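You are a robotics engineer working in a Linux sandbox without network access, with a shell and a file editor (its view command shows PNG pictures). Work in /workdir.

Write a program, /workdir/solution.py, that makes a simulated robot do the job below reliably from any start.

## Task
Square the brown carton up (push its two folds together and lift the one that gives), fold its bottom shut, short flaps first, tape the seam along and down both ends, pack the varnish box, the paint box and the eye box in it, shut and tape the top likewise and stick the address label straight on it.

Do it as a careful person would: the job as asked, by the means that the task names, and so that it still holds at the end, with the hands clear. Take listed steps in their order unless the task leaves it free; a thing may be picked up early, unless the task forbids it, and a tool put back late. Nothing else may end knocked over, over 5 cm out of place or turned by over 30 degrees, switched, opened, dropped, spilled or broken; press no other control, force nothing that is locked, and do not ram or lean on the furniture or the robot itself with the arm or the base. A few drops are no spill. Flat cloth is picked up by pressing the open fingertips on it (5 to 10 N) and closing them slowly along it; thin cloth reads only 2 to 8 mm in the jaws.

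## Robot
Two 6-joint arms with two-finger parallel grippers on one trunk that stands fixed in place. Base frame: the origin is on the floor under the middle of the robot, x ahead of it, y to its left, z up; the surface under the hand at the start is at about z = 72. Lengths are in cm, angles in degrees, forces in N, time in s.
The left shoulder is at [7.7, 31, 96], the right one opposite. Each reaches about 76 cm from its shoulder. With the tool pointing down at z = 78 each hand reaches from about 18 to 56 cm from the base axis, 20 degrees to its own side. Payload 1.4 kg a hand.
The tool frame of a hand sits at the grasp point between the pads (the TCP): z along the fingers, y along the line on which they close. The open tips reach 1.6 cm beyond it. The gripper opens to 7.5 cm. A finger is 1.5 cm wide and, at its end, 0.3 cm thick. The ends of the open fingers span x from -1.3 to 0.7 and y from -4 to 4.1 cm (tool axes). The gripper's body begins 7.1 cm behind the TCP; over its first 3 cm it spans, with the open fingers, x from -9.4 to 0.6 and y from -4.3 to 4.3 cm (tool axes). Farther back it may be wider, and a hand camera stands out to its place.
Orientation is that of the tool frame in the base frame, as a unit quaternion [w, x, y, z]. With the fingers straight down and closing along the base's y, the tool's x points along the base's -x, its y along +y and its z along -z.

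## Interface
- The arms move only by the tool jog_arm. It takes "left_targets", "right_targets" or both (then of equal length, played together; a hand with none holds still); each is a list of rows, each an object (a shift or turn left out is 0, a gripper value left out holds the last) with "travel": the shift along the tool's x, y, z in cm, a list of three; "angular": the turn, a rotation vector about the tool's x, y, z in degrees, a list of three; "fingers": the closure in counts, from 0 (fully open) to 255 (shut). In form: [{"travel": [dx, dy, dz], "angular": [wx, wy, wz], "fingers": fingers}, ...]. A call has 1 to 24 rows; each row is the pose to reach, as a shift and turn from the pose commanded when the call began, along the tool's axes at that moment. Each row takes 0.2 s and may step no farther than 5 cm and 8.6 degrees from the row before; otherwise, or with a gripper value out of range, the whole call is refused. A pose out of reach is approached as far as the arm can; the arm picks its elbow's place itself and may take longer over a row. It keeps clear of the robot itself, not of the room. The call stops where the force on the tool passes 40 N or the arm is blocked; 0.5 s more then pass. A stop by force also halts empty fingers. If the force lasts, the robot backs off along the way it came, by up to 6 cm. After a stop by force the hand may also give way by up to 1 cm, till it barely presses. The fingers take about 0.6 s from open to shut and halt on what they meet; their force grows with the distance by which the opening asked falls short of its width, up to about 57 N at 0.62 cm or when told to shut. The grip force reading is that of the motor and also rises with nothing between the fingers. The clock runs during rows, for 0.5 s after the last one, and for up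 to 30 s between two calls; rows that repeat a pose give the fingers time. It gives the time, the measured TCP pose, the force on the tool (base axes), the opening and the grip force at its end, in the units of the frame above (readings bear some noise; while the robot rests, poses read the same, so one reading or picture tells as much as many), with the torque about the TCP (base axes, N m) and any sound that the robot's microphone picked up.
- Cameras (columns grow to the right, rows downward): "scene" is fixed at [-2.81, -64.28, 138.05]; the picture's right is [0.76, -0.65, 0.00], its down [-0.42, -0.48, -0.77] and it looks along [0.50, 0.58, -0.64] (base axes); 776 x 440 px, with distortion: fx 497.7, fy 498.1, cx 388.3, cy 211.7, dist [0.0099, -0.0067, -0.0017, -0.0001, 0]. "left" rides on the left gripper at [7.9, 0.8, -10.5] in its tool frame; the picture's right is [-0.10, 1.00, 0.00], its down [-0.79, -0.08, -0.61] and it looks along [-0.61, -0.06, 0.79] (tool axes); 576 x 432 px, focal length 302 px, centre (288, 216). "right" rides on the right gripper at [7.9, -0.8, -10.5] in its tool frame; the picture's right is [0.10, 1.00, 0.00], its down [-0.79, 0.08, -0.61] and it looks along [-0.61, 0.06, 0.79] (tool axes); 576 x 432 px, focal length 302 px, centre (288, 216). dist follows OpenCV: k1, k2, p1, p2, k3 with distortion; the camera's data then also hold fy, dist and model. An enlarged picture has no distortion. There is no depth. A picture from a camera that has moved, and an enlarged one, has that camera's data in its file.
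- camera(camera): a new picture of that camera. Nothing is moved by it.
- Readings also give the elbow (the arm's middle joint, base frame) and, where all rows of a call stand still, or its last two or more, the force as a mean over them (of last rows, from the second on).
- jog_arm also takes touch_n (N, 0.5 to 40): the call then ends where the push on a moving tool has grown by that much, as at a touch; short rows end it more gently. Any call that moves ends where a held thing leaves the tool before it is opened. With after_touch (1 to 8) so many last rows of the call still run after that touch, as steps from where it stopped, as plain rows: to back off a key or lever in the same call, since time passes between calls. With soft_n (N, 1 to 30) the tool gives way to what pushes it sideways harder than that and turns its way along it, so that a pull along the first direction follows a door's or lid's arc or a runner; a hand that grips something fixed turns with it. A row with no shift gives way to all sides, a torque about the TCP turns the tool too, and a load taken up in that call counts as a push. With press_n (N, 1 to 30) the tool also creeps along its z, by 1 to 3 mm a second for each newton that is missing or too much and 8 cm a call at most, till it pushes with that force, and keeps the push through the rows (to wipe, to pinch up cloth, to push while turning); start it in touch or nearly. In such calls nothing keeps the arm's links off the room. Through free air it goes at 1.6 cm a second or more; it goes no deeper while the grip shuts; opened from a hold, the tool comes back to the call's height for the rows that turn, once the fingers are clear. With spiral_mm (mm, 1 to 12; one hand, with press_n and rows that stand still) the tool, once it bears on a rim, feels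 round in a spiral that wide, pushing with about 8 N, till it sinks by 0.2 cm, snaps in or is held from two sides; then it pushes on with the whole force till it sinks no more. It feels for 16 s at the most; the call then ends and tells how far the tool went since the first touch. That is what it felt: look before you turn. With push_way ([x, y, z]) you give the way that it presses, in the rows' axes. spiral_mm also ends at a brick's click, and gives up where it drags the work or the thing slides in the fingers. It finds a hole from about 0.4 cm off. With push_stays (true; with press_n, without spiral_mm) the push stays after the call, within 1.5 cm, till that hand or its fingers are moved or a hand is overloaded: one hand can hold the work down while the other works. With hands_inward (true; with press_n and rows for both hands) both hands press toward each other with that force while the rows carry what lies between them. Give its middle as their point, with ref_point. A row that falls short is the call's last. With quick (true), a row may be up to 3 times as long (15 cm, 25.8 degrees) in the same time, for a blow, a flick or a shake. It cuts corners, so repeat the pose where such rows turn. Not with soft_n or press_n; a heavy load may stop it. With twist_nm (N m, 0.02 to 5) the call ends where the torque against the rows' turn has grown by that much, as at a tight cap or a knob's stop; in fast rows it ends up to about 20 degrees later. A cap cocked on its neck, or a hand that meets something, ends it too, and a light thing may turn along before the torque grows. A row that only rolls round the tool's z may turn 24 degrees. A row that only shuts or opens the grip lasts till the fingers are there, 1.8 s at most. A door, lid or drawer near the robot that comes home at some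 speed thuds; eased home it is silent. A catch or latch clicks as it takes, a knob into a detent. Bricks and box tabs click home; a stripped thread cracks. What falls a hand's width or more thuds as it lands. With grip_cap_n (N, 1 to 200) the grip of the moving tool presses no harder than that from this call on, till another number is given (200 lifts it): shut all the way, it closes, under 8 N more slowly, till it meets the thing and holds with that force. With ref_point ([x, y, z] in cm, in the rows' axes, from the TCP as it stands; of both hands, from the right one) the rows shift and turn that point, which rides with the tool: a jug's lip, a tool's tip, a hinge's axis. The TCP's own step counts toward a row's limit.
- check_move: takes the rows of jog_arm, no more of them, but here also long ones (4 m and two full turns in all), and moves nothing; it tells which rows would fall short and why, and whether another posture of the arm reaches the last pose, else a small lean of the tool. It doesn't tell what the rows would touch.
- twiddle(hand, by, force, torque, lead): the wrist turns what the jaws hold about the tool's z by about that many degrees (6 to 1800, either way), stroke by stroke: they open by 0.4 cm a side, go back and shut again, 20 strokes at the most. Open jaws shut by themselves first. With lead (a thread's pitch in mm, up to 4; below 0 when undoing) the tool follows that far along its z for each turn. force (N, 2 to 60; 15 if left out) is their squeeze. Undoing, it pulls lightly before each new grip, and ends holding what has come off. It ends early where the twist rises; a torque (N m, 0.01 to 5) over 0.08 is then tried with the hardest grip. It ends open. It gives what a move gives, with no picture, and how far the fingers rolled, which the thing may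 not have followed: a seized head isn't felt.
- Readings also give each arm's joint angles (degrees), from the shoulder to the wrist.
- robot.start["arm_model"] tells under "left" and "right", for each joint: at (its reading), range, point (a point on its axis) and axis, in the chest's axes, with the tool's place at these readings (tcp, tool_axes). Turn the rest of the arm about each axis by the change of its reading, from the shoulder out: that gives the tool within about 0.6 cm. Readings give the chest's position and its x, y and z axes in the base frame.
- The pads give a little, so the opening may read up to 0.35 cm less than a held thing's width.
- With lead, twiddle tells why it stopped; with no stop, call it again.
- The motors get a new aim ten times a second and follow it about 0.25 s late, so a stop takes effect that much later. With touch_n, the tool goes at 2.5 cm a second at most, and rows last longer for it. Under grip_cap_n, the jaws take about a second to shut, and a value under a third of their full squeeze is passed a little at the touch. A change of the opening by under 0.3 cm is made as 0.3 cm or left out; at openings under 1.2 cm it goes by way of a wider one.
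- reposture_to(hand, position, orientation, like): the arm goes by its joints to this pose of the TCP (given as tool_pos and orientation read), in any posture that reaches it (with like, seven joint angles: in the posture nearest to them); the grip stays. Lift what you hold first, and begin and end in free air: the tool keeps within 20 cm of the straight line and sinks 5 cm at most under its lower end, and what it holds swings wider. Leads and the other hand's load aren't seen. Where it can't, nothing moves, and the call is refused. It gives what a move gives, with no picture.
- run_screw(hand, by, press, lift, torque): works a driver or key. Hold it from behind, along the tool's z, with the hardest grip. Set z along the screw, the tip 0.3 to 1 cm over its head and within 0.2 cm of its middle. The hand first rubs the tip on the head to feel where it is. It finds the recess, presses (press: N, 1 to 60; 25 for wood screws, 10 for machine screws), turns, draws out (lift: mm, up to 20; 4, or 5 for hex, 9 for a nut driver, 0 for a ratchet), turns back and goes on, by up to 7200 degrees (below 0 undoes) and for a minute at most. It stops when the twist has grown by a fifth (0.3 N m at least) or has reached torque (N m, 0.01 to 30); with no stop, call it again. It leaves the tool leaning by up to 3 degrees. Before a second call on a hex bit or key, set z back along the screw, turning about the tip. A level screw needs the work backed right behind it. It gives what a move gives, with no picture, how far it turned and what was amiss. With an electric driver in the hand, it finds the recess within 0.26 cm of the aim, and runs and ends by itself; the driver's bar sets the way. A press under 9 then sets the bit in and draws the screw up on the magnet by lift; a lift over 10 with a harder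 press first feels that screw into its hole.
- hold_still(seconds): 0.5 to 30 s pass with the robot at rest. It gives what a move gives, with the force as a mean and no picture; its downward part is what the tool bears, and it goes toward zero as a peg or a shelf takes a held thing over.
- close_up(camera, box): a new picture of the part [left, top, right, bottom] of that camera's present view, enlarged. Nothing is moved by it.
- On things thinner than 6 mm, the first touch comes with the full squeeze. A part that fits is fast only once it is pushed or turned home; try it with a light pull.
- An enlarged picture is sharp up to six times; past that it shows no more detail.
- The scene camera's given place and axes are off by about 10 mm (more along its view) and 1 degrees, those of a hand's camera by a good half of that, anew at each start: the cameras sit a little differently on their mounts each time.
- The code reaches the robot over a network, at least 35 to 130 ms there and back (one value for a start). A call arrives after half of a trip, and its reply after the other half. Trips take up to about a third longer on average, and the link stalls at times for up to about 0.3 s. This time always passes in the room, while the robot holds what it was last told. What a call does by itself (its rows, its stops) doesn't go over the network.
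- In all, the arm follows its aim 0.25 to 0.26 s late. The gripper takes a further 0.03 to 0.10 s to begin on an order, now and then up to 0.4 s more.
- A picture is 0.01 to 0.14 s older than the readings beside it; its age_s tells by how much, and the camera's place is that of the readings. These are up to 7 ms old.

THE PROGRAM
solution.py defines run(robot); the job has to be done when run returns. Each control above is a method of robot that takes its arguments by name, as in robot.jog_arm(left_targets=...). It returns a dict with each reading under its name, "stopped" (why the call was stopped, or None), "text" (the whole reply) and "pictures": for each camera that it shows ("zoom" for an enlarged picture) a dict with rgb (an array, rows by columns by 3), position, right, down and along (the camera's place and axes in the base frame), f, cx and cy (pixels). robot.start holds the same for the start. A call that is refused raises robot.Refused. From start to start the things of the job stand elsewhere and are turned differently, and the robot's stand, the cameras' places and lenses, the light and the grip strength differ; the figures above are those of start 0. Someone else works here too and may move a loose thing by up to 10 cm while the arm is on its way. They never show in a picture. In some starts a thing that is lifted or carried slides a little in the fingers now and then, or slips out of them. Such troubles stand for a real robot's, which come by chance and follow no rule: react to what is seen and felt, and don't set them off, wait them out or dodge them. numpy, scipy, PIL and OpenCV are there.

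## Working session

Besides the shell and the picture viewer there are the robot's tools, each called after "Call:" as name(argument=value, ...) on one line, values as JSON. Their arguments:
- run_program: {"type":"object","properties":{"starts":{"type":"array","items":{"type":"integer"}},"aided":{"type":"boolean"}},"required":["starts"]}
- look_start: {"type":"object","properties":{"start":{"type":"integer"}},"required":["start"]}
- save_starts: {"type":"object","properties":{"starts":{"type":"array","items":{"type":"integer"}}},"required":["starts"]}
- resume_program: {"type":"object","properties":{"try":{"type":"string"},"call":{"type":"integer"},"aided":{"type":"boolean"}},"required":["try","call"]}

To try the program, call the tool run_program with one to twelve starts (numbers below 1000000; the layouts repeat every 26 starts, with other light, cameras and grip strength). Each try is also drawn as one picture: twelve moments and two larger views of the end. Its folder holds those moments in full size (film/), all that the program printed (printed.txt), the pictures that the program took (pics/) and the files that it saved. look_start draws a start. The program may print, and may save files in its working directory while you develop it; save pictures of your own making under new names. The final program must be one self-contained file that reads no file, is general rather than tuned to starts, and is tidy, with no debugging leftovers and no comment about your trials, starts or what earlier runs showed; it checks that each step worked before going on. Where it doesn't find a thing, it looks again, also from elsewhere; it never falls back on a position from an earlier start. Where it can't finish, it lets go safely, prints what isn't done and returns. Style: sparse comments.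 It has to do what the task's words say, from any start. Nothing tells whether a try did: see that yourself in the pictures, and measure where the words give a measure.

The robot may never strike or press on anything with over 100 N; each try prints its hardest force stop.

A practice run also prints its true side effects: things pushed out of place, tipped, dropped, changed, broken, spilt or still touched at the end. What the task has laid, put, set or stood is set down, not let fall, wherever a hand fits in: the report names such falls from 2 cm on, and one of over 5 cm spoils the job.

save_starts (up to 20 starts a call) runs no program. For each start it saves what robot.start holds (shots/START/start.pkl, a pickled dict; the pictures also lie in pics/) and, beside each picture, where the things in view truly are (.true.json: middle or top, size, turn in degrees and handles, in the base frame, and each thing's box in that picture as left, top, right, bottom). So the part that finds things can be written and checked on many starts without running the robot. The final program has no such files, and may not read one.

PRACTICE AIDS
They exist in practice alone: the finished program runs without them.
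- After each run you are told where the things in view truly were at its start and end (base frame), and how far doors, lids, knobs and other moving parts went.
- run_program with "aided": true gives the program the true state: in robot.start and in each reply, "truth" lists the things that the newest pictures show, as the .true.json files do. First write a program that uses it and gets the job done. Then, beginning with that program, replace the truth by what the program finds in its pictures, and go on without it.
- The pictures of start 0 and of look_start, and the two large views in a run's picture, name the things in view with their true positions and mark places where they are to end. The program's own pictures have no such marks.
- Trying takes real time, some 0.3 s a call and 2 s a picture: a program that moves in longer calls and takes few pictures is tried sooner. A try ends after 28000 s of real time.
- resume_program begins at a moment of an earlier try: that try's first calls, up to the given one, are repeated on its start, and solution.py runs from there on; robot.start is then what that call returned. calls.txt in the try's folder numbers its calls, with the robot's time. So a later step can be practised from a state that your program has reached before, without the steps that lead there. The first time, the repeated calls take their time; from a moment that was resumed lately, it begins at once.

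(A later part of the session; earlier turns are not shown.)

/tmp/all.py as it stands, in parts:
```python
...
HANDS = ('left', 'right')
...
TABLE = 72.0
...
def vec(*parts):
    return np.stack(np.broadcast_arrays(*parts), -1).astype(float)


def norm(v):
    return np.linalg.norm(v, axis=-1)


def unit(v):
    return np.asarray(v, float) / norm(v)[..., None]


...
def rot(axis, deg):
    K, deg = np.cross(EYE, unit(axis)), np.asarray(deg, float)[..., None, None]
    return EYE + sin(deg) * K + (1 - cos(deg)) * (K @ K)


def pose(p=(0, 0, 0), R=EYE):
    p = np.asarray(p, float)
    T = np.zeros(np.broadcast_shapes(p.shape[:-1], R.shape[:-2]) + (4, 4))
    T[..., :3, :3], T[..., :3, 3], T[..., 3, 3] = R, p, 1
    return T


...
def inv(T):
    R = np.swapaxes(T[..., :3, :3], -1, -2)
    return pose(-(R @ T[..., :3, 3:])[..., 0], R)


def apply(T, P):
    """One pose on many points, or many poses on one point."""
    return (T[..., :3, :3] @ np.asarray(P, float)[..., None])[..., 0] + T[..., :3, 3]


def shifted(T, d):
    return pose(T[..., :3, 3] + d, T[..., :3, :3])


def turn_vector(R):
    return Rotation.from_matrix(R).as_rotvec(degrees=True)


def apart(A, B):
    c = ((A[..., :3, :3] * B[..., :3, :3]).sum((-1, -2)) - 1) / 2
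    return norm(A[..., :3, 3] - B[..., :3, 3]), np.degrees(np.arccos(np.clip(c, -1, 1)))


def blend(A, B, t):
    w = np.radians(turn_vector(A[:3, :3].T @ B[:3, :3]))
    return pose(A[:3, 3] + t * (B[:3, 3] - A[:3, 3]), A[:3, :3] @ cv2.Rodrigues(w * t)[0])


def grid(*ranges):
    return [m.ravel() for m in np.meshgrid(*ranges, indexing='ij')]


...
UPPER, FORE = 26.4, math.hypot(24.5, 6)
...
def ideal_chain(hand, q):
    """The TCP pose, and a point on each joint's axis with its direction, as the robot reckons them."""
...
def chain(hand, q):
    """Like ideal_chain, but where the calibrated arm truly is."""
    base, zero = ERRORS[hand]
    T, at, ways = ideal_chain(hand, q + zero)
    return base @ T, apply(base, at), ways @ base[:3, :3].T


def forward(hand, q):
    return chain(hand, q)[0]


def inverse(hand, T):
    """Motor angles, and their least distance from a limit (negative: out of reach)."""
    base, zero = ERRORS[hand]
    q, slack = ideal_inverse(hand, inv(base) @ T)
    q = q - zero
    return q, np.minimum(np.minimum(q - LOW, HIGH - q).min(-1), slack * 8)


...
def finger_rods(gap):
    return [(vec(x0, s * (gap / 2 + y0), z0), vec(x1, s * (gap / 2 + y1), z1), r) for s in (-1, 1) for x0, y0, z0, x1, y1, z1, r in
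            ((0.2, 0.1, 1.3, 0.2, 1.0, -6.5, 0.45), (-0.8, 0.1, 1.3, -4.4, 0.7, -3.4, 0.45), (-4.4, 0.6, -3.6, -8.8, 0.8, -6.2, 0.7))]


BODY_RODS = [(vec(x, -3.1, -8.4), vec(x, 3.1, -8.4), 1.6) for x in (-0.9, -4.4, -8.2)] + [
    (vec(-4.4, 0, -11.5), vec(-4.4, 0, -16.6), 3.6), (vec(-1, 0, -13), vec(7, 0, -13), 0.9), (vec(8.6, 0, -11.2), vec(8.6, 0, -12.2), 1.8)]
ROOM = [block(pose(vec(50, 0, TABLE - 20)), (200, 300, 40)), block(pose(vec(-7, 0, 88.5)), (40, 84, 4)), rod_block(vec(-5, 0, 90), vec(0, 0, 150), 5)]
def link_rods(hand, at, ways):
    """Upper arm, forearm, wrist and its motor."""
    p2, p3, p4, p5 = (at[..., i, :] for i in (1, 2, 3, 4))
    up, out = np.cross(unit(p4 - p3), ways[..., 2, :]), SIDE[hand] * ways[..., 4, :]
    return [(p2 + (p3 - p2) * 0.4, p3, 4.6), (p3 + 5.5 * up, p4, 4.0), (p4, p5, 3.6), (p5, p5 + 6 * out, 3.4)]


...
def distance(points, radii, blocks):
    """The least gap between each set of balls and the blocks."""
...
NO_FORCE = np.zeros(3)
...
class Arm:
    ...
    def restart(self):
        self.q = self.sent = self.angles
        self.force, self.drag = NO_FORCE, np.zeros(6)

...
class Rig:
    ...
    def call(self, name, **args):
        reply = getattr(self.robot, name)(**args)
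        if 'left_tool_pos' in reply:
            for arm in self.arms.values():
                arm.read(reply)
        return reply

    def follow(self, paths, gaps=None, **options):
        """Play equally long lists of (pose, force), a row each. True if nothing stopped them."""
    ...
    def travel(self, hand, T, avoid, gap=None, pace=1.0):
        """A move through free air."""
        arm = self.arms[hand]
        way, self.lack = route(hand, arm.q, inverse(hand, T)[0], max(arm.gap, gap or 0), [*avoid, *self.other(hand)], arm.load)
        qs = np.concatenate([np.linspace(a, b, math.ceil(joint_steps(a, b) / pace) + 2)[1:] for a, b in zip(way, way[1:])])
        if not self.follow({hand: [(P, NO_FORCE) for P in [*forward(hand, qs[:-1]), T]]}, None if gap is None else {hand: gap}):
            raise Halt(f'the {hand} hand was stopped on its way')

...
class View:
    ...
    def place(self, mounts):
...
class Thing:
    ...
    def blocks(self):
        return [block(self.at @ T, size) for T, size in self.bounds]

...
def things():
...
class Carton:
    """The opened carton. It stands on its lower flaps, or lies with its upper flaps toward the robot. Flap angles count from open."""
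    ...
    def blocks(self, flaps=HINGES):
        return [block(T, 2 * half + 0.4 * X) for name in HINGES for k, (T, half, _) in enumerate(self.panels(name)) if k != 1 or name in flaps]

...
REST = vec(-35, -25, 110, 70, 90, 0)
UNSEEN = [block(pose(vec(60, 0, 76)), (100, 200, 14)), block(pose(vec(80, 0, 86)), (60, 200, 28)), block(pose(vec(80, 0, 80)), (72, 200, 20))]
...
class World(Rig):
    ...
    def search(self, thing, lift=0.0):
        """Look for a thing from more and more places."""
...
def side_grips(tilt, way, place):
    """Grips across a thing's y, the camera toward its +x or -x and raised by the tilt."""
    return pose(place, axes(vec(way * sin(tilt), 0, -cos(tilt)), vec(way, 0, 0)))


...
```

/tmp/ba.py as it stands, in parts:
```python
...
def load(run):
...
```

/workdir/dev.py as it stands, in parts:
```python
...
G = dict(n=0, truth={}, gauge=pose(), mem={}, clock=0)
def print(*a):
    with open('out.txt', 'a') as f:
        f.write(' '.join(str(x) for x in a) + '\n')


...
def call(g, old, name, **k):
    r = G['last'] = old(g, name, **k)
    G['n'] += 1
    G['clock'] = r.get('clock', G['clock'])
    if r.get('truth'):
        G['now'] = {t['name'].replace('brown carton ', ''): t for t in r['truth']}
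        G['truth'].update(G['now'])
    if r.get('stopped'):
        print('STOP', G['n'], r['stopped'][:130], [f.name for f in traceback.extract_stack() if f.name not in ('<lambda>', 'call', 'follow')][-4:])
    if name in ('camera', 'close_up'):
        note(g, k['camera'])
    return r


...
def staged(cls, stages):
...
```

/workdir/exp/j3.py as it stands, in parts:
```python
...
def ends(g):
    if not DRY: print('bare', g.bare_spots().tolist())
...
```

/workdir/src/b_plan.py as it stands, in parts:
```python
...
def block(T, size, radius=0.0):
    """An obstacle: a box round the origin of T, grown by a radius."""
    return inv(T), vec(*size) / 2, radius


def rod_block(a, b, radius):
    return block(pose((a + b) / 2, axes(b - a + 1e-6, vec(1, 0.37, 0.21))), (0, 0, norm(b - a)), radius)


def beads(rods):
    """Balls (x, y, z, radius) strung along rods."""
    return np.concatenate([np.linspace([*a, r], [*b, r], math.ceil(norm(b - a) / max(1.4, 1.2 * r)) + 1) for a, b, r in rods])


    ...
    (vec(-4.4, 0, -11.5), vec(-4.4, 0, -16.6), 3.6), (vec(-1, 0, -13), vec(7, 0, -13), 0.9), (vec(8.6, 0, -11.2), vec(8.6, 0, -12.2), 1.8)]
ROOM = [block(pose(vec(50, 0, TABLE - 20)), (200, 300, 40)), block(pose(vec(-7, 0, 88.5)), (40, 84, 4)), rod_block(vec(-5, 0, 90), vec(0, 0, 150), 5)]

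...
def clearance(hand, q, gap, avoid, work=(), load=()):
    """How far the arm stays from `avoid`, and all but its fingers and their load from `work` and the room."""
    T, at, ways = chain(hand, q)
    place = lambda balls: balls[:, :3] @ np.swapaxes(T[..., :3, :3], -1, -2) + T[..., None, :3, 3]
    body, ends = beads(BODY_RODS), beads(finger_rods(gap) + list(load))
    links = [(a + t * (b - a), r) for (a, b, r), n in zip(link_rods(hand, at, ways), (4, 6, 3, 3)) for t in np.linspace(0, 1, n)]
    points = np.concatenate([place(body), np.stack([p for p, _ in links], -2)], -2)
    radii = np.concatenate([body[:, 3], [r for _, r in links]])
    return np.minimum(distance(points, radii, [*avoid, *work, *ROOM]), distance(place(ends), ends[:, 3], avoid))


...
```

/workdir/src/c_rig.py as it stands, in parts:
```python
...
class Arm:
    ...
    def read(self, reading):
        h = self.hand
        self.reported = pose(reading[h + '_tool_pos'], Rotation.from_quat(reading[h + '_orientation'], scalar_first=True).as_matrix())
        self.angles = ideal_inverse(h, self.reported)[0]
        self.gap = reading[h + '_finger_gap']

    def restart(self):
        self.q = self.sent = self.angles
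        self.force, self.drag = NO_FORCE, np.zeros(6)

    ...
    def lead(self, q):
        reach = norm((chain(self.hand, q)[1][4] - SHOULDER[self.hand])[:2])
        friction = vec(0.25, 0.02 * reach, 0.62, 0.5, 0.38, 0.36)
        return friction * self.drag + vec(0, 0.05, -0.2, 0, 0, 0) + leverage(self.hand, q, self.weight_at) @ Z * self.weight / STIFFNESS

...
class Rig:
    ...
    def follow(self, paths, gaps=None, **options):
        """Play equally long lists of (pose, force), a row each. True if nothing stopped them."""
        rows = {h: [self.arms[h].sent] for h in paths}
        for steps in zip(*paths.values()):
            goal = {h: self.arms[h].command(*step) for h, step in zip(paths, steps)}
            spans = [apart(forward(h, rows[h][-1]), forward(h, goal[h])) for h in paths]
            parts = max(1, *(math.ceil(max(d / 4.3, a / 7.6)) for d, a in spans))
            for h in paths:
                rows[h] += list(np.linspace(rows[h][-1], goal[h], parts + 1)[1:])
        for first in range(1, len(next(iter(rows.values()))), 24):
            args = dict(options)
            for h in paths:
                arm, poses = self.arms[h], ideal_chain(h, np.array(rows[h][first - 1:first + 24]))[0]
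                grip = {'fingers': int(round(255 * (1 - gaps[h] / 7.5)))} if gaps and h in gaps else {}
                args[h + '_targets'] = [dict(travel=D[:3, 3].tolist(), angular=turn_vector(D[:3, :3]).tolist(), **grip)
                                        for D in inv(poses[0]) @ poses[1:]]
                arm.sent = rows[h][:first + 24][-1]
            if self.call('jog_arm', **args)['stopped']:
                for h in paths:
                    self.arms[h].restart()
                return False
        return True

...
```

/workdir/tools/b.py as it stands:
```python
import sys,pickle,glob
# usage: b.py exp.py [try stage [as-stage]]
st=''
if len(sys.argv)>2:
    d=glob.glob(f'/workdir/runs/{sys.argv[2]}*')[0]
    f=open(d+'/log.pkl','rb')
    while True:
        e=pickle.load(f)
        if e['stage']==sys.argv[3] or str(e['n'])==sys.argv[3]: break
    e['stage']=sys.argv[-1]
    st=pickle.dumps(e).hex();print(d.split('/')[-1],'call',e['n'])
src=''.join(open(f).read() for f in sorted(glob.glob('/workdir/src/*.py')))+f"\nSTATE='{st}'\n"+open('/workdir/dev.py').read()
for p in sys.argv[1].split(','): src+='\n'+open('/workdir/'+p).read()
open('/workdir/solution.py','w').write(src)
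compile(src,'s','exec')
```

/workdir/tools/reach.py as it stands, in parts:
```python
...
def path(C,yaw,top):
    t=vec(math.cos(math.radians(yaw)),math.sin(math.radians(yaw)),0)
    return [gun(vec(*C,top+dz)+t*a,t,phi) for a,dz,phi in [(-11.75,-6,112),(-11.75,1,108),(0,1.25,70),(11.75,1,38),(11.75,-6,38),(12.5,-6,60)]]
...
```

```bash
cd /workdir && cat > exp/k1.py <<'EOF'
Job = Packer
def probe(g):
    for h in HANDS: g.travel(h, forward(h, REST), UNSEEN)
    rng = np.random.default_rng(1)
    out = []
    def check(h, qs):
        arm = g.arms[h]
        poses = ideal_chain(h, np.array([arm.sent, *qs]))[0]
        r = g.robot.check_move(**{h + '_targets': [dict(travel=D[:3, 3].tolist(), angular=turn_vector(D[:3, :3]).tolist()) for D in inv(poses[0]) @ poses[1:]]})
        return r
    for q in ([-36, 12, 149, 2, 29, -8], [-35, 12, 152, -6, 28, -13], [-30, 12, 159, -30, 26, -30], [-20, 13, 165, -45, 27, -17]):
        r = check('right', [vec(*q)])
        print(q, r)
    for k in range(700):
        q = rng.uniform((-70, -50, 115, -88, 5, -115), (70, 70, 175, 88, 175, 115))
        T = ideal_chain('right', q)[0]
        if T[2, 3] < 73 or T[0, 3] < 15: continue
        try:
            out.append((q, check('right', [q])['text']))
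        except g.robot.Refused as e:
            out.append((q, 'REF ' + str(e)))
    pickle.dump(out, open('probe.pkl', 'wb'))
run = staged(Job, [('probe', probe)])
EOF
python3 tools/b.py exp/k1.py
```

```text
(no output)
```

Call:
run_program(starts=[39], aided=true)

```text
start 39: the program ran to its end; ended at 40 s after 443 calls; force stops 0; side effects: none; picture: runs/068_start39/film.png
truly, at the start (base frame, cm): varnish box middle [31.8, 23.4, 74.1], turned -7.0 degrees; brown carton inside top [31.9, -6.5, 79.8], turned -80.0 degrees; paint box middle [39.4, 12.9, 73.6], turned 85.0 degrees; eye box middle [43.6, 26.8, 73.4], turned -158.0 degrees; address label middle [57.8, 16.0, 79.5], turned -79.0 degrees; brown carton left bottom flap middle [27.4, -4.2, 72.8], turned to 0.0 degrees (shut 90.0, open 0.0); brown carton left wall middle [35.8, -2.8, 72.8], turned to 2.0 degrees (shut 90.0, open 0.0); brown carton front bottom flap middle [27.5, -7.2, 72.2], turned to 0.0 degrees (shut 90.0, open 0.0); brown carton left top flap middle [44.2, -1.3, 72.8], turned to 0.0 degrees (shut 90.0, open 0.0); brown carton back bottom flap middle [30.0, -22.0, 73.1], turned to 0.0 degrees (shut 90.0, open 0.0); brown carton back wall middle [38.8, -20.5, 73.1], turned to 178.0 degrees (shut 90.0, open 0.0); brown carton front top flap middle [45.1, -4.2, 72.2], turned to 0.0 degrees (shut 90.0, open 0.0); brown carton right bottom flap middle [30.9, -24.9, 72.4], turned to -0.0 degrees (shut 90.0, open 0.0); brown carton right wall middle [39.3, -23.5, 72.4], turned to 2.0 degrees (shut 90.0, open 0.0); brown carton back top flap middle [47.6, -19.0, 73.1], turned to 0.0 degrees (shut 90.0, open 0.0); brown carton right top flap middle [47.7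, -22.1, 72.4], turned to -0.0 degrees (shut 90.0, open 0.0)
truly, at the end (base frame, cm): varnish box middle [31.8, 23.4, 74.1], turned -7.0 degrees; brown carton inside top [31.9, -6.5, 79.8], turned -80.0 degrees; paint box middle [39.4, 12.9, 73.6], turned 85.0 degrees; eye box middle [43.6, 26.8, 73.4], turned -158.0 degrees; address label middle [57.8, 16.0, 79.5], turned -79.0 degrees; brown carton right bottom flap middle [30.9, -24.9, 72.4], turned to -0.0 degrees (shut 90.0, open 0.0); brown carton back bottom flap middle [30.0, -22.0, 73.1], turned to 0.0 degrees (shut 90.0, open 0.0); gift tray middle [25.3, 65.0, 73.7], turned -90.0 degrees; brown carton right wall middle [39.3, -23.5, 72.4], turned to 2.0 degrees (shut 90.0, open 0.0); brown carton back wall middle [38.8, -20.5, 73.1], turned to 178.0 degrees (shut 90.0, open 0.0); folded yellow t-shirt middle [46.5, 64.6, 75.0], turned -89.0 degrees
truly, parts that move: brown carton left bottom flap turns from 90 (shut) to 0 (open) degrees: 0 at the start, 0 to 0 on the way, 0 at the end; brown carton left wall turns from 90 (shut) to 0 (open) degrees: 2 at the start, 2 to 2 on the way, 2 at the end; brown carton front bottom flap turns from 90 (shut) to 0 (open) degrees: 0 at the start, 0 to 0 on the way, 0 at the end; brown carton left top flap turns from 90 (shut) to 0 (open) degrees: 0 at the start, 0 to 0 on the way, 0 at the end; brown carton back bottom flap turns from 90 (shut) to 0 (open) degrees: 0 at the start, 0 to 0 on the way, 0 at the end; brown carton back wall turns from 90 (shut) to 0 (open) degrees: 178 at the start, 178 to 178 on the way, 178 at the end; brown carton front top flap turns from 90 (shut) to 0 (open) degrees: 0 at the start, 0 to 0 on the way, 0 at the end; brown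 carton right bottom flap turns from 90 (shut) to 0 (open) degrees: -0 at the start, -0 to -0 on the way, -0 at the end
```

```bash
cd /workdir && cut -c1-700 runs/068*/out.txt; python3 -c "
import pickle,glob,re,collections
L=pickle.load(open(glob.glob('runs/068*/probe.pkl')[0],'rb'));print(len(L))
for k,n in collections.Counter(re.sub(r'-?[\d.]+','#',t)[:300] for q,t in L).most_common(12): print(n,k)"
```

```text
== probe call 0 t 0
[-36, 12, 149, 2, 29, -8] {'stopped': None, 'text': "right hand would fall short: row 1 (row 1: the arm would meet the robot's body; short by 1.5 cm and 4.0 degrees; no clear posture reaches the last pose from here; it does with the tool turned by [-12.0, 7.0, -6.0] degrees about the base axes)", 'right hand would fall short': "row 1 (row 1: the arm would meet the robot's body; short by 1.5 cm and 4.0 degrees; no clear posture reaches the last pose from here; it does with the tool turned by [-12.0, 7.0, -6.0] degrees about the base axes)", 'truth': [{'name': 'varnish box', 'centre': [31.8, 23.4, 74.1], 'size': [10.5, 4.3, 4.3], 'yaw': -7.0, 'tilt': 0, 'foot_top_z': [72.0, 76.3]}, {'name': 'b
[-35, 12, 152, -6, 28, -13] {'stopped': None, 'text': "right hand would fall short: row 1 (row 1: the arm would meet the robot's body; short by 3.1 cm and 8.0 degrees; another posture of the arm reaches the last pose)", 'right hand would fall short': "row 1 (row 1: the arm would meet the robot's body; short by 3.1 cm and 8.0 degrees; another posture of the arm reaches the last pose)", 'truth': [{'name': 'varnish box', 'centre': [31.8, 23.4, 74.1], 'size': [10.5, 4.3, 4.3], 'yaw': -7.0, 'tilt': 0, 'foot_top_z': [72.0, 76.3]}, {'name': 'brown carton inside', 'top': [31.9, -6.5, 79.8], 'size': [19.8, 13.8], 'yaw': -80.0}, {'name': 'paint box', 'centre':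 [39.4, 12.9, 73.6], 'size': [9.0, 5.0, 3.
[-30, 12, 159, -30, 26, -30] {'stopped': None, 'text': 'every row is in reach', 'every row is in reach': '', 'truth': [{'name': 'varnish box', 'centre': [31.8, 23.4, 74.1], 'size': [10.5, 4.3, 4.3], 'yaw': -7.0, 'tilt': 0, 'foot_top_z': [72.0, 76.3]}, {'name': 'brown carton inside', 'top': [31.9, -6.5, 79.8], 'size': [19.8, 13.8], 'yaw': -80.0}, {'name': 'paint box', 'centre': [39.4, 12.9, 73.6], 'size': [9.0, 5.0, 3.2], 'yaw': 85.0, 'tilt': 0, 'foot_top_z': [72.0, 75.2]}, {'name': 'eye box', 'centre': [43.6, 26.8, 73.4], 'size': [6.2, 4.0, 2.8], 'yaw': -158.0, 'tilt': 0, 'foot_top_z': [72.0, 74.8]}, {'name': 'address label', 'centre': [57.8, 16.0, 79.5], 'size': [7.6, 11.4, 0.0], 'yaw': -79
[-20, 13, 165, -45, 27, -17] {'stopped': None, 'text': 'every row is in reach', 'every row is in reach': '', 'truth': [{'name': 'varnish box', 'centre': [31.8, 23.4, 74.1], 'size': [10.5, 4.3, 4.3], 'yaw': -7.0, 'tilt': 0, 'foot_top_z': [72.0, 76.3]}, {'name': 'brown carton inside', 'top': [31.9, -6.5, 79.8], 'size': [19.8, 13.8], 'yaw': -80.0}, {'name': 'paint box', 'centre': [39.4, 12.9, 73.6], 'size': [9.0, 5.0, 3.2], 'yaw': 85.0, 'tilt': 0, 'foot_top_z': [72.0, 75.2]}, {'name': 'eye box', 'centre': [43.6, 26.8, 73.4], 'size': [6.2, 4.0, 2.8], 'yaw': -158.0, 'tilt': 0, 'foot_top_z': [72.0, 74.8]}, {'name': 'address label', 'centre': [57.8, 16.0, 79.5], 'size': [7.6, 11.4, 0.0], 'yaw': -79
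== end call 2 t 6.2
437
329 every row is in reach
35 right hand would fall short: row # (row #: the arm would meet the robot's body; short by # cm and # degrees; no clear posture reaches the last pose from here; it does with the tool turned by [#, #, #] degrees about the base axes)
29 right hand would fall short: row # (row #: the arm would meet the robot's body; short by # cm and # degrees; no clear posture reaches the last pose from here)
25 right hand would fall short: row # (row #: joint # at its end (# is at the shoulder); short by # cm and # degrees; another posture of the arm reaches the last pose)
12 right hand would fall short: row # (row #: the arm would meet the robot's body; short by # cm and # degrees; another posture of the arm reaches the last pose)
5 right hand would fall short: row # (row #: joint # at its end (# is at the shoulder); short by # cm and # degrees; no clear posture reaches the last pose from here)
1 right hand would fall short: row # (row #: joint #, # at its end (# is at the shoulder); short by # cm and # degrees; another posture of the arm reaches the last pose)
1 right hand would fall short: row # (row #: the arm can't take that pose from this posture; short by # cm and # degrees; another posture of the arm reaches the last pose)
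```

```bash
cd /workdir/tools && cat > /tmp/t1.py <<'EOF'
import sys,re; sys.path.insert(0,'/workdir/tools')
from ns import *
L=pickle.load(open(glob.glob('/workdir/runs/068*/probe.pkl')[0],'rb'))
L=[(vec(-36,12,149,2,29,-8),'body; short by 1.5 cm'),(vec(-35,12,152,-6,28,-13),'body; short by 3.1 cm')]+L
def segd(a,b,c,d):
    t=np.linspace(0,1,21)[:,None]
    return norm((a+t*(b-a))[:,None]-(c+t*(d-c))).min()
rows=[]
for q,t in L:
    if 'body' not in t and 'in reach' not in t: continue
    T,at,ways=chain('right',q); links=link_rods('right',at,ways)
    hand=[(apply(T,a),apply(T,b),r) for a,b,r in BODY_RODS]
    groups=dict(fore=links[1:2],wrist=links[2:3],motor=links[3:],grip=hand[:4],cam=hand[4:])
    plate=min(distance(np.linspace(a,b,9),r,ROOM[1:2]) for g in groups.values() for a,b,r in g)
    base={k:min(segd(a,b,at[0]-6*Z,at[0])-r for a,b,r in g) for k,g in groups.items()}
    up={k:min(segd(a,b,at[1],at[2])-r for a,b,r in g) for k,g in groups.items() if k!='fore'}
    m=re.search(r'short by ([\d.]+)',t)
    rows.append((min(plate+4,*base.values(),*up.values()),float(m[1]) if m else 0,plate,min(base,key=base.get),min(base.values()),min(up,key=up.get),min(up.values()),q))
rows.sort(key=lambda r:r[0])
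for r in rows:
    if r[1] and r[1]<9 or not r[1] and r[0]<7: print('%.1f short %.1f plate %.1f base %s %.1f up %s %.1f'%r[:7],r[7].round(0))
EOF
python3 /tmp/t1.py | head -90
```

```text
0.1 short 5.7 plate -3.9 base grip 6.1 up cam 0.5 [-64.  48. 147.  74.  34. -13.]
0.1 short 5.7 plate -3.9 base grip 3.9 up grip 8.1 [-49.  48. 156.  51.  38.  70.]
0.2 short 0.0 plate -3.8 base fore 10.7 up wrist 8.5 [ 58.  -4. 165. -40. 101.  64.]
0.3 short 8.1 plate 0.3 base cam 0.3 up cam 2.3 [ 21.   9. 156.  48. 163.  34.]
0.4 short 7.8 plate -2.0 base cam 0.4 up cam 1.9 [ 47. -44. 165.  55. 162.  38.]
0.7 short 8.7 plate -3.3 base grip 4.3 up grip 2.3 [-27. -46. 172.  44.  69.  86.]
1.8 short 6.4 plate -2.2 base wrist 7.7 up wrist 5.8 [-27. -29. 168.  31. 103. -99.]
2.1 short 7.0 plate -1.9 base fore 6.6 up wrist 4.8 [ 55. -17. 174. -19.  90. -74.]
2.1 short 7.8 plate -1.1 base cam 2.1 up cam 2.9 [ 28. -48. 159.  45. 142.  33.]
2.5 short 6.8 plate -1.5 base fore 10.3 up wrist 8.0 [-56.  13. 166. -12.   6. -66.]
2.9 short 4.6 plate -1.1 base grip 9.6 up grip 9.1 [ -67.    5.  156.   44.   32. -113.]
3.0 short 4.8 plate -0.4 base cam 3.2 up cam 3.0 [ 24. -31. 150.  76. 160.  80.]
3.3 short 5.6 plate -0.7 base fore 7.8 up wrist 5.9 [-33. -13. 172.  -4. 121. 100.]
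3.4 short 3.5 plate 4.0 base cam 4.5 up cam 3.4 [ 45. -29. 161.  42. 159. -12.]
4.0 short 8.0 plate 1.6 base cam 5.5 up cam 4.0 [-28.  15. 141.  54.  19. -30.]
4.1 short 0.0 plate 0.1 base cam 8.6 up cam 8.1 [-50.  51. 134.  44.  27.  -6.]
4.2 short 0.0 plate 1.0 base cam 7.9 up cam 4.2 [-68.  27. 129.  80.  38. -42.]
4.2 short 4.9 plate 2.3 base cam 4.7 up cam 4.2 [-62. -39. 164.  38.  32.  20.]
4.6 short 0.0 plate 0.6 base fore 6.8 up wrist 4.8 [ -7.   7. 174. -46.  33.  61.]
4.8 short 0.0 plate 0.8 base fore 9.7 up wrist 7.5 [ 48.  24. 168. -62. 164.  80.]
4.8 short 4.7 plate 3.2 base cam 5.1 up cam 4.8 [ 45. -22. 163.  25. 141. -23.]
5.0 short 0.0 plate 2.1 base fore 6.4 up wrist 5.0 [ -65.  -36.  174.    7.   24. -114.]
5.0 short 2.0 plate 1.0 base cam 11.1 up cam 8.9 [ 49.  40. 150.  21. 153. -36.]
5.0 short 0.0 plate 1.0 base fore 10.3 up wrist 8.4 [ 13. -19. 165.   2.  92.  58.]
5.1 short 0.0 plate 6.0 base fore 6.7 up wrist 5.1 [  6. -23. 174. -64.  60. -67.]
5.1 short 0.0 plate 1.1 base fore 11.6 up wrist 9.5 [-23. -12. 163. -32. 131. -30.]
5.1 short 0.0 plate 6.0 base cam 8.8 up cam 5.1 [  2. -23. 129.  67. 124.   9.]
5.1 short 0.0 plate 6.0 base fore 6.2 up wrist 5.1 [-50. -47. 173. -83.  14. -10.]
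5.2 short 0.0 plate 5.9 base fore 7.0 up wrist 5.2 [ -14.   -8.  173.  -58.  109. -106.]
5.5 short 0.0 plate 6.0 base fore 6.6 up wrist 5.5 [-58. -44. 173. -59.  84. -31.]
5.6 short 0.0 plate 1.6 base cam 15.0 up wrist 13.6 [-29.   6. 151.  -7. 102. -26.]
5.6 short 0.0 plate 4.2 base fore 7.4 up wrist 5.6 [-36. -15. 172. -24.  54.  51.]
5.6 short 0.0 plate 4.5 base grip 7.6 up grip 5.6 [ 48. -45. 152.  63. 127. -81.]
5.7 short 0.0 plate 4.9 base fore 7.3 up wrist 5.7 [-25. -23. 172. -75.  15.  65.]
5.7 short 4.2 plate 1.7 base fore 8.1 up wrist 6.0 [-59.   9. 171. -61.  39.   2.]
5.8 short 3.6 plate 3.2 base fore 7.4 up wrist 5.8 [ 29. -25. 172.   0.  82. -58.]
5.8 short 1.3 plate 1.8 base grip 10.1 up grip 8.5 [ -40.   -0.  143.   68.   59. -110.]
5.9 short 0.0 plate 4.7 base cam 7.3 up cam 5.9 [-28.   6. 153.  32.  41.  22.]
6.0 short 0.0 plate 6.0 base fore 7.1 up wrist 6.0 [ 28. -46. 172. -52. 153.   0.]
6.0 short 0.0 plate 2.0 base fore 16.3 up wrist 13.5 [ 51.  38. 151. -37. 138. -57.]
6.1 short 0.0 plate 2.1 base fore 9.4 up wrist 7.7 [-16.  37. 167. -84.  73. 100.]
6.2 short 0.0 plate 2.2 base cam 11.3 up cam 10.7 [-28.   6. 141.  20. 122.   7.]
6.3 short 1.7 plate 2.3 base cam 14.7 up cam 15.6 [-53.  27. 130.  34.  17. -36.]
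6.3 short 0.0 plate 2.3 base grip 10.3 up grip 8.4 [-59. -33. 160.  36.  36.  75.]
6.3 short 8.3 plate 2.3 base cam 16.1 up wrist 14.2 [-62.  48. 149. -45.  13.  12.]
6.4 short 0.0 plate 6.0 base fore 7.9 up wrist 6.4 [-51. -32. 171. -83. 141.  57.]
6.4 short 0.0 plate 6.0 base cam 9.6 up cam 6.4 [ 11. -41. 120.  83. 142.  40.]
6.4 short 8.5 plate 2.4 base grip 12.7 up wrist 12.7 [ -4.  46. 154.  11. 153. -70.]
6.6 short 0.0 plate 6.0 base fore 8.0 up wrist 6.6 [-25. -36. 170. -60. 130.  37.]
6.7 short 0.0 plate 6.0 base fore 7.8 up wrist 6.7 [-26. -47. 170. -46.  21.  55.]
6.7 short 1.5 plate 2.7 base cam 11.2 up cam 12.6 [-36.  12. 149.   2.  29.  -8.]
6.8 short 0.0 plate 6.0 base grip 13.0 up cam 6.8 [-29.   7. 130.  76.  60.  14.]
7.0 short 0.0 plate 3.0 base cam 14.2 up cam 12.4 [ 39. -13. 137.  33. 107.  34.]
7.7 short 3.1 plate 3.7 base cam 12.5 up wrist 13.2 [-35.  12. 152.  -6.  28. -13.]
8.0 short 5.8 plate 4.0 base grip 12.4 up grip 14.1 [  -7.   54.  127.   66.  124. -109.]
8.6 short 6.8 plate 4.6 base fore 16.6 up wrist 13.4 [-46.  17. 151.   8.  91.  72.]
8.7 short 7.0 plate 4.7 base cam 13.7 up wrist 14.9 [-37.  27. 147.  11.  41. -42.]
9.2 short 4.7 plate 5.2 base cam 14.1 up cam 16.3 [-35.  48. 127.  24.  33. -11.]
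9.9 short 4.6 plate 5.9 base grip 14.4 up grip 16.0 [ -9.  47. 129.  62. 126. -69.]
10.0 short 8.5 plate 6.0 base grip 16.2 up grip 17.3 [ -7.  49. 123.  65.  74.  81.]
```

```bash
cd /workdir/tools && cat > /tmp/t1.py <<'EOF'
import sys,re; sys.path.insert(0,'/workdir/tools')
from ns import *
L=pickle.load(open(glob.glob('/workdir/runs/068*/probe.pkl')[0],'rb'))
L=[(vec(-36,12,149,2,29,-8),'body; short by 1.5 cm and 4.0'),(vec(-35,12,152,-6,28,-13),'body; short by 3.1 cm and 8.0')]+L
def segd(a,b,c,d):
    t=np.linspace(0,1,21)[:,None]
    return norm((a+t*(b-a))[:,None]-(c+t*(d-c))).min()
rows=[];S=forward('right',REST)
for q,t in L:
    if 'body' not in t: continue
    m=re.search(r'short by ([\d.]+) cm and ([\d.]+)',t);E=forward('right',q);d,a=apart(S,E)
    f=float(m[1])/d;
    q=inverse('right',blend(S,E,1-f))[0]
    T,at,ways=chain('right',q); links=link_rods('right',at,ways)
    hand=[(apply(T,a),apply(T,b),r) for a,b,r in BODY_RODS]
    groups=dict(fore=links[1:2],wrist=links[2:3],motor=links[3:],grip=hand[:4],cam=hand[4:],fing=[(apply(T,a),apply(T,b),r) for a,b,r in finger_rods(7.5)])
    plate={k:min((distance(p[None],r,ROOM[1:2]),*p) for a,b,r in g for p in np.linspace(a,b,9)) for k,g in groups.items()}
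    k=min(plate,key=plate.get)
    base={k:min(segd(a,b,at[0]-6*Z,at[0])-r for a,b,r in g) for k,g in groups.items()}
    up={k:min(segd(a,b,at[1],at[2])-r for a,b,r in g) for k,g in groups.items() if k!='fore'}
    rows.append((k,plate[k][0],*plate[k][1:],min(base,key=base.get),min(base.values()),min(up,key=up.get),min(up.values()),f-float(m[2])/a))
rows.sort()
for r in rows: print('%s %.1f (%.0f %.0f %.0f) base %s %.1f up %s %.1f  %.2f'%r)
EOF
python3 /tmp/t1.py | paste - - | head -50
```

```text
cam -2.8 (12 -38 88) base cam 8.6 up wrist 9.0  -0.01	cam -2.3 (12 -38 88) base cam 8.7 up cam 9.7  -0.00
cam -1.9 (8 -42 87) base grip 9.8 up grip 8.5  -0.01	cam -0.7 (14 -38 88) base cam 9.5 up cam 10.3  0.01
cam 0.0 (15 -39 88) base fore 10.8 up wrist 8.9  0.01	cam 0.1 (15 -39 87) base fore 9.6 up wrist 8.0  -0.00
cam 1.4 (16 -41 88) base cam 13.5 up cam 13.6  -0.01	cam 1.8 (17 -35 88) base cam 10.3 up cam 11.0  -0.00
cam 2.2 (17 -35 88) base cam 10.3 up cam 11.0  -0.00	cam 2.7 (18 -35 90) base fore 8.5 up wrist 6.8  -0.00
cam 2.9 (18 -36 88) base cam 11.4 up cam 12.0  -0.00	cam 5.1 (10 -35 97) base cam 4.7 up cam 3.7  0.00
cam 5.3 (15 -29 97) base cam 7.4 up cam 5.5  -0.01	fing -1.5 (12 -34 90) base fing 6.5 up fing 7.3  -0.01
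fing 0.5 (14 -34 90) base fing 8.3 up fing 7.7  0.00	fing 0.6 (14 -39 91) base fing 10.9 up grip 9.0  -0.00
fing 0.7 (14 -13 91) base fore 6.9 up wrist 5.7  -0.00	fing 0.9 (14 -42 87) base fing 14.2 up fing 14.2  0.00
fing 1.1 (14 -42 92) base wrist 5.4 up wrist 4.1  0.00	fing 1.1 (14 -42 86) base fing 14.1 up fing 13.7  -0.01
fing 1.5 (15 -34 91) base cam 7.9 up cam 5.2  -0.01	fing 2.3 (16 -43 87) base fing 13.8 up cam 12.3  -0.01
fing 2.6 (16 -33 91) base cam 8.9 up cam 4.5  0.00	fing 2.6 (16 -31 92) base fing 8.0 up fing 6.2  -0.01
fing 2.6 (16 -37 92) base wrist 4.9 up wrist 4.0  -0.01	fing 2.8 (16 -23 86) base fing 12.6 up fing 11.5  0.00
fing 2.8 (16 -44 87) base fing 14.0 up grip 13.0  -0.01	fing 3.0 (16 -39 92) base wrist 4.9 up wrist 4.1  -0.01
fing 3.0 (15 -41 94) base wrist 5.3 up wrist 4.2  0.00	fing 3.1 (17 -28 86) base fing 10.8 up fing 12.0  -0.00
fing 3.3 (17 -31 89) base cam 8.0 up cam 7.1  -0.00	fing 3.3 (17 -35 86) base fing 11.9 up fing 11.4  0.00
fing 3.5 (16 -31 92) base cam 6.9 up fing 5.4  0.00	fing 3.5 (17 -31 86) base fing 10.9 up fing 9.9  0.00
fing 3.8 (17 -39 92) base fing 9.9 up cam 4.2  -0.00	fing 4.5 (18 -40 87) base fing 15.6 up wrist 14.3  -0.00
fing 5.2 (18 -43 93) base cam 6.1 up cam 4.2  0.02	fing 5.3 (18 -31 93) base cam 8.7 up cam 3.4  0.00
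fing 5.8 (19 -28 93) base cam 5.1 up cam 4.2  -0.00	fore 6.0 (-17 -29 114) base cam 6.2 up cam 4.6  0.00
fore 6.0 (-15 -37 116) base cam 5.4 up cam 4.3  0.00	fore 6.0 (-13 -20 116) base cam 5.2 up cam 4.1  -0.01
fore 6.0 (-13 -27 119) base cam 5.8 up cam 4.5  0.00	fore 6.0 (-12 -27 120) base cam 5.6 up cam 4.2  -0.00
fore 6.0 (-12 -28 120) base cam 6.4 up cam 5.0  0.00	fore 6.0 (-12 -26 119) base cam 5.6 up cam 4.3  -0.00
fore 6.0 (-12 -27 120) base cam 6.0 up cam 4.4  -0.01	fore 6.0 (-11 -26 120) base cam 5.7 up cam 4.3  0.01
fore 6.0 (-11 -12 112) base cam 4.5 up cam 3.4  -0.00	fore 6.0 (-11 -26 121) base cam 6.0 up cam 3.9  -0.01
fore 6.0 (-10 -21 119) base cam 5.2 up cam 3.9  -0.00	fore 6.0 (-10 -32 121) base cam 5.9 up cam 4.4  -0.00
fore 6.0 (-10 -31 121) base cam 6.0 up cam 4.5  0.00	fore 6.0 (-10 -32 122) base cam 6.0 up cam 4.4  0.01
fore 6.0 (-9 -29 122) base cam 5.7 up cam 4.2  0.01	fore 6.0 (-9 -35 122) base cam 6.1 up cam 4.6  0.01
fore 6.0 (-8 -25 122) base cam 6.9 up cam 4.0  -0.00	fore 6.0 (-8 -24 122) base cam 5.8 up cam 4.3  0.00
fore 6.0 (-8 -27 123) base cam 5.9 up cam 4.3  -0.00	fore 6.0 (-8 -22 121) base cam 5.0 up cam 3.5  -0.01
fore 6.0 (-7 -29 123) base cam 5.9 up cam 4.2  0.00	fore 6.0 (-6 -36 122) base cam 6.0 up cam 4.0  -0.01
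fore 6.0 (-6 -27 124) base cam 6.6 up cam 4.2  0.00	fore 6.0 (-6 -18 121) base cam 6.3 up cam 3.7  0.00
fore 6.0 (-6 -16 120) base cam 6.4 up cam 4.1  -0.01	fore 6.0 (-6 -23 123) base cam 6.1 up cam 4.4  -0.03
fore 6.0 (-5 -29 124) base cam 6.7 up cam 4.5  -0.01	fore 6.0 (-5 -29 124) base cam 6.1 up cam 4.3  0.00
fore 6.0 (-4 -19 122) base cam 6.2 up cam 3.8  -0.00	fore 6.0 (-4 -27 124) base cam 6.0 up cam 4.3  -0.00
fore 6.0 (-4 -20 123) base cam 6.4 up cam 4.0  -0.00	fore 6.0 (-3 -26 125) base cam 6.7 up cam 5.3  0.00
fore 6.0 (-2 -19 122) base cam 6.7 up cam 4.7  -0.00	fore 6.0 (-2 -30 126) base cam 6.9 up cam 4.0  -0.00
fore 6.0 (5 -29 127) base cam 7.2 up cam 4.2  -0.00	grip 1.9 (16 -42 93) base wrist 10.4 up wrist 8.7  -0.00
grip 2.8 (17 -42 92) base wrist 12.5 up wrist 10.6  -0.00	wrist 2.2 (19 -17 87) base cam 10.1 up cam 7.9  -0.00
```

```bash
cd /workdir && cat > exp/k1.py <<'EOF'
Job = Packer
def probe(g):
    for h in HANDS: g.travel(h, forward(h, REST), UNSEEN)
    def rep(tag):
        print(tag, {k: v for k, v in G['last'].items() if k not in ('text', 'truth', 'pictures') and not k.startswith(('left_', 'right_', 'chest'))}, g.right.sent - g.right.angles)
        print('   ', [l[:250] for l in G['last']['text'].split('\n') if not l.startswith(('left_', 'right_', 'chest', 'truth'))])
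    for q in (vec(-53, 14, 125, 79, 35, 47), vec(-36, 12, 149, 2, 29, -8) + 0.4 * vec(17, -2, 24, -77, -6, -55) * 0, REST):
        qs = np.linspace(g.right.q, q, 20)[1:]
        g.follow({'right': [(P, NO_FORCE) for P in forward('right', qs)]})
        rep('move')
        if abs(g.right.sent - g.right.angles).max() > 2:
            g.call('jog_arm', right_targets=[dict(travel=[0, 0, 0])] * 3); rep('still')
            g.right.restart()
    # out of reach
    g.call('jog_arm', right_targets=[dict(travel=[0, 0, -3 * i]) for i in range(1, 14)]); rep('far')
run = staged(Job, [('probe', probe)])
EOF
python3 tools/b.py exp/k1.py
```

```text
(no output)
```

Call:
run_program(starts=[39], aided=true)

```text
start 39: the program ran to its end; ended at 22 s after 7 calls; force stops 0; side effects: none; picture: runs/069_start39/film.png
truly, at the start (base frame, cm): varnish box middle [31.8, 23.4, 74.1], turned -7.0 degrees; brown carton inside top [31.9, -6.5, 79.8], turned -80.0 degrees; paint box middle [39.4, 12.9, 73.6], turned 85.0 degrees; eye box middle [43.6, 26.8, 73.4], turned -158.0 degrees; address label middle [57.8, 16.0, 79.5], turned -79.0 degrees; brown carton left bottom flap middle [27.4, -4.2, 72.8], turned to 0.0 degrees (shut 90.0, open 0.0); brown carton left wall middle [35.8, -2.8, 72.8], turned to 2.0 degrees (shut 90.0, open 0.0); brown carton front bottom flap middle [27.5, -7.2, 72.2], turned to 0.0 degrees (shut 90.0, open 0.0); brown carton left top flap middle [44.2, -1.3, 72.8], turned to 0.0 degrees (shut 90.0, open 0.0); brown carton back bottom flap middle [30.0, -22.0, 73.1], turned to 0.0 degrees (shut 90.0, open 0.0); brown carton back wall middle [38.8, -20.5, 73.1], turned to 178.0 degrees (shut 90.0, open 0.0); brown carton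 front top flap middle [45.1, -4.2, 72.2], turned to 0.0 degrees (shut 90.0, open 0.0); brown carton right bottom flap middle [30.9, -24.9, 72.4], turned to -0.0 degrees (shut 90.0, open 0.0); brown carton right wall middle [39.3, -23.5, 72.4], turned to 2.0 degrees (shut 90.0, open 0.0); brown carton back top flap middle [47.6, -19.0, 73.1], turned to 0.0 degrees (shut 90.0, open 0.0); brown carton right top flap middle [47.7, -22.1, 72.4], turned to -0.0 degrees (shut 90.0, open 0.0)
truly, at the end (base frame, cm): varnish box middle [31.8, 23.4, 74.1], turned -7.0 degrees; brown carton inside top [31.9, -6.5, 79.8], turned -80.0 degrees; paint box middle [39.4, 12.9, 73.6], turned 85.0 degrees; eye box middle [43.6, 26.8, 73.4], turned -158.0 degrees; address label middle [57.8, 16.0, 79.5], turned -79.0 degrees; gift tray middle [25.3, 65.0, 73.7], turned -90.0 degrees; folded yellow t-shirt middle [46.5, 64.6, 75.0], turned -89.0 degrees; brown carton right bottom flap middle [30.9, -24.9, 72.4], turned to -0.0 degrees (shut 90.0, open 0.0); brown carton back bottom flap middle [30.0, -22.0, 73.1], turned to 0.0 degrees (shut 90.0, open 0.0)
truly, parts that move: brown carton left bottom flap turns from 90 (shut) to 0 (open) degrees: 0 at the start, 0 to 0 on the way, 0 at the end; brown carton left wall turns from 90 (shut) to 0 (open) degrees: 2 at the start, 2 to 2 on the way, 2 at the end; brown carton front bottom flap turns from 90 (shut) to 0 (open) degrees: 0 at the start, 0 to 0 on the way, 0 at the end; brown carton left top flap turns from 90 (shut) to 0 (open) degrees: 0 at the start, 0 to 0 on the way, 0 at the end; brown carton back bottom flap turns from 90 (shut) to 0 (open) degrees: 0 at the start, 0 to 0 on the way, 0 at the end; brown carton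 back wall turns from 90 (shut) to 0 (open) degrees: 178 at the start, 178 to 178 on the way, 178 at the end; brown carton front top flap turns from 90 (shut) to 0 (open) degrees: 0 at the start, 0 to 0 on the way, 0 at the end; brown carton right bottom flap turns from 90 (shut) to 0 (open) degrees: -0 at the start, -0 to -0 on the way, -0 at the end
```

```bash
cd /workdir && cut -c1-600 runs/069*/out.txt
```

```text
== probe call 0 t 0
move {'stopped': None, 'clock': 10.8, "right joints allow a turn about the tool's z of": [70.0, -180.0]} [-0.45  0.4   0.4   0.38 -0.77  0.1 ]
    ['clock: 10.8', "right joints allow a turn about the tool's z of: [70.0, -180.0]"]
move {'stopped': None, 'clock': 15.2, 'right hand out of reach, approached as far as the arm can': "row 19 (row 19: the arm would meet the robot's body; short by 0.3 cm and 3.0 degrees)", "right joints allow a turn about the tool's z of": [130.0, 0.0]} [ 1.38 -0.19  1.86 -5.59 -1.33 -5.53]
    ['clock: 15.2', "right hand out of reach, approached as far as the arm can: row 19 (row 19: the arm would meet the robot's body; short by 0.3 cm and 3.0 degrees)", "right joints allow a turn about the tool's z of: [130.0, 0.0]"]
still {'stopped': None, 'clock': 16.4, "right joints allow a turn about the tool's z of": [130.0, 0.0]} [ 1.36 -0.18  1.84 -5.54 -1.34 -5.57]
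    ['clock: 16.4', "right joints allow a turn about the tool's z of: [130.0, 0.0]"]
move {'stopped': None, 'clock': 20.8, "right joints allow a turn about the tool's z of": [130.0, -130.0]} [ 0.94  0.24 -0.77  0.56  1.94  1.21]
    ['clock: 20.8', "right joints allow a turn about the tool's z of: [130.0, -130.0]"]
far {'stopped': None, 'clock': 21.9, 'right hand out of reach, approached as far as the arm can': 'row 3 (row 3: joint 4 at its end (1 is at the shoulder); short by 1.2 cm and 0.0 degrees)', "right joints allow a turn about the tool's z of": [50.0, -60.0]} [  1.38   0.33  17.42 -16.77   1.43   1.45]
    ['clock: 21.9', 'right hand out of reach, approached as far as the arm can: row 3 (row 3: joint 4 at its end (1 is at the shoulder); short by 1.2 cm and 0.0 degrees)', "right joints allow a turn about the tool's z of: [50.0, -60.0]"]
== end call 7 t 21.9
```

```bash
cd /workdir
python3 - <<'EOF'
import re
def sub(f,a,b):
    s=open(f).read(); assert s.count(a)==1,(f,a,s.count(a)); open(f,'w').write(s.replace(a,b))
sub('src/b_plan.py',"""ROOM = [block(pose(vec(50, 0, TABLE - 20)), (200, 300, 40)), block(pose(vec(-7, 0, 88.5)), (40, 84, 4)), rod_block(vec(-5, 0, 90), vec(0, 0, 150), 5)]""",
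"""ROOM = [block(pose(vec(50, 0, TABLE - 20)), (200, 300, 40)), rod_block(vec(-5, 0, 90), vec(0, 0, 150), 5)]
STAND = [block(pose(vec(-7, 0, 88.5)), (40, 84, 4), 3.3)]""")
sub('src/b_plan.py',"""    return np.minimum(distance(points, radii, [*avoid, *work, *ROOM]), distance(place(ends), ends[:, 3], avoid))""",
"""    ends, sizes = place(ends), ends[:, 3]
    upper, camera = unit(at[..., 2, :] - at[..., 1, :]), points[..., len(body) - 1, :] - at[..., 1, :]
    own = np.min([norm(camera - upper * np.clip((camera * upper).sum(-1, keepdims=True), -5, UPPER)) - 7, distance(ends, sizes, STAND),
                  distance(np.delete(points, len(body) + np.arange(4), -2), np.delete(radii, len(body) + np.arange(4)), STAND)], 0)
    return np.min([distance(points, radii, [*avoid, *work, *ROOM]), distance(ends, sizes, avoid), 4 * own], 0)""")
sub('src/c_rig.py',"""            if self.call('jog_arm', **args)['stopped']:
                for h in paths:
                    self.arms[h].restart()
                return False""","""            reply = self.call('jog_arm', **args)
            if reply['stopped'] or 'out of reach' in reply['text']:
                for h in paths:
                    self.arms[h].restart(not reply['stopped'])
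                return False""")
sub('src/c_rig.py',"""    def restart(self):
        self.q = self.sent = self.angles
        self.force, self.drag = NO_FORCE, np.zeros(6)""","""    def restart(self, trailing=False):
        \"\"\"Go on from where the arm is. After a stop, its command lies there too; after falling short, a little ahead.\"\"\"
        self.q, self.sent = self.angles, self.angles + (self.lead(self.angles) if trailing else 0)
        self.force, self.drag = NO_FORCE, np.zeros(6)""")
sub('dev.py',"""    if r.get('stopped'):
        print('STOP', G['n'], r['stopped'][:130],""","""    short = [v for k, v in r.items() if 'out of reach' in k]
    if r.get('stopped') or short:
        print('STOP', G['n'], (r['stopped'] or short[0])[:130],""")
EOF
cat > /tmp/t1.py <<'EOF'
import sys,re; sys.path.insert(0,'/workdir/tools')
from ns import *
T=things();c=Carton(37,-15,0,lower=90)
print('walls',[ (np.round(inv(b[0])[:3,3]-c.at[:3,3],1).tolist(),b[1].round(1).tolist()) for b in c.blocks()[:2]+c.blocks()[6:8]])
body=beads(BODY_RODS)
for name,z,xs in (('varnish box',0.7,(0,2,3,3.8)),('paint box',0.7,(0,-2,-3,-3.5)),('eye box',3.9,(-3,))):
  box=T[name]
  for x in xs:
    tilt,way,along,y,lean=grid(np.arange(0,36,5),(-1,1),np.linspace(-1,1,3)*(box.high[0]-2.6),np.arange(-4,4.1,0.5),np.arange(-16,17,4))
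    grips=side_grips(tilt,way,vec(along,0,box.grip_height));goals=pose(vec(x,y,z+0.3),rot(Y,lean)@rot(Z,-90*way))
    P=c.at@shifted((goals@grips)[:,None],vec(0,0,(20-z,11,6,3,0)))
    q,room=inverse('right',P);cl=clearance('right',q,box.width+1,[],c.blocks()).min(1)
    for w in (-1,1):
      k=np.argmax(np.where((way==w),cl-np.abs(lean)/200,-9))
      print(name,x,'way',w,'tilt',tilt[k],'along',along[k],'y',y[k],'lean',lean[k],'clear %.1f'%cl[k],'reach',room[k].round(0))
EOF
python3 /tmp/t1.py
```

```text
walls [([-7.7, 0.0, 5.3], [0.2, 10.8, 5.1]), ([-7.7, 0.0, 14.1], [0.2, 10.1, 3.8]), ([0.0, 10.7, 5.3], [0.2, 7.8, 4.7]), ([0.0, 10.7, 13.8], [0.2, 7.1, 3.8])]
varnish box 0 way -1 tilt 0 along -2.65 y 3.0 lean 0 clear 0.3 reach [14. 32. 42. 48. 54.]
varnish box 0 way 1 tilt 0 along 2.65 y 3.0 lean 0 clear 0.3 reach [14. 32. 42. 48. 54.]
varnish box 2 way -1 tilt 0 along -2.65 y 3.0 lean -8 clear 0.3 reach [23. 41. 51. 57. 61.]
varnish box 2 way 1 tilt 0 along 2.65 y 3.0 lean -8 clear 0.3 reach [23. 41. 51. 57. 61.]
varnish box 3 way -1 tilt 5 along -2.65 y 2.0 lean -12 clear 0.4 reach [25. 43. 53. 59. 62.]
varnish box 3 way 1 tilt 5 along 2.65 y 2.0 lean -12 clear 0.4 reach [25. 43. 53. 59. 62.]
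varnish box 3.8 way -1 tilt 5 along -2.65 y 2.0 lean -12 clear 0.4 reach [24. 42. 52. 58. 61.]
varnish box 3.8 way 1 tilt 5 along 2.65 y 2.0 lean -12 clear 0.4 reach [24. 42. 52. 58. 61.]
paint box 0 way -1 tilt 0 along 1.9 y -1.5 lean -4 clear 0.3 reach [20. 38. 48. 54. 60.]
paint box 0 way 1 tilt 0 along -1.9 y -1.5 lean -4 clear 0.3 reach [20. 38. 48. 54. 60.]
paint box -2 way -1 tilt 0 along -1.9 y 2.0 lean 0 clear 0.2 reach [17. 35. 45. 51. 57.]
paint box -2 way 1 tilt 0 along 1.9 y 2.0 lean 0 clear 0.2 reach [17. 35. 45. 51. 57.]
paint box -3 way -1 tilt 0 along -1.9 y 2.0 lean 4 clear 0.2 reach [13. 31. 41. 47. 53.]
paint box -3 way 1 tilt 0 along 1.9 y 2.0 lean 4 clear 0.2 reach [13. 31. 41. 47. 53.]
paint box -3.5 way -1 tilt 0 along -1.9 y 2.0 lean 4 clear 0.1 reach [14. 31. 42. 48. 54.]
paint box -3.5 way 1 tilt 0 along 0.0 y 0.0 lean 4 clear 0.1 reach [14. 31. 42. 48. 54.]
eye box -3 way -1 tilt 10 along -0.5 y -1.5 lean 8 clear 0.6 reach [ 5. 16. 26. 32. 37.]
eye box -3 way 1 tilt 10 along -0.5 y -2.5 lean 8 clear 0.6 reach [ 5. 16. 26. 32. 37.]
```

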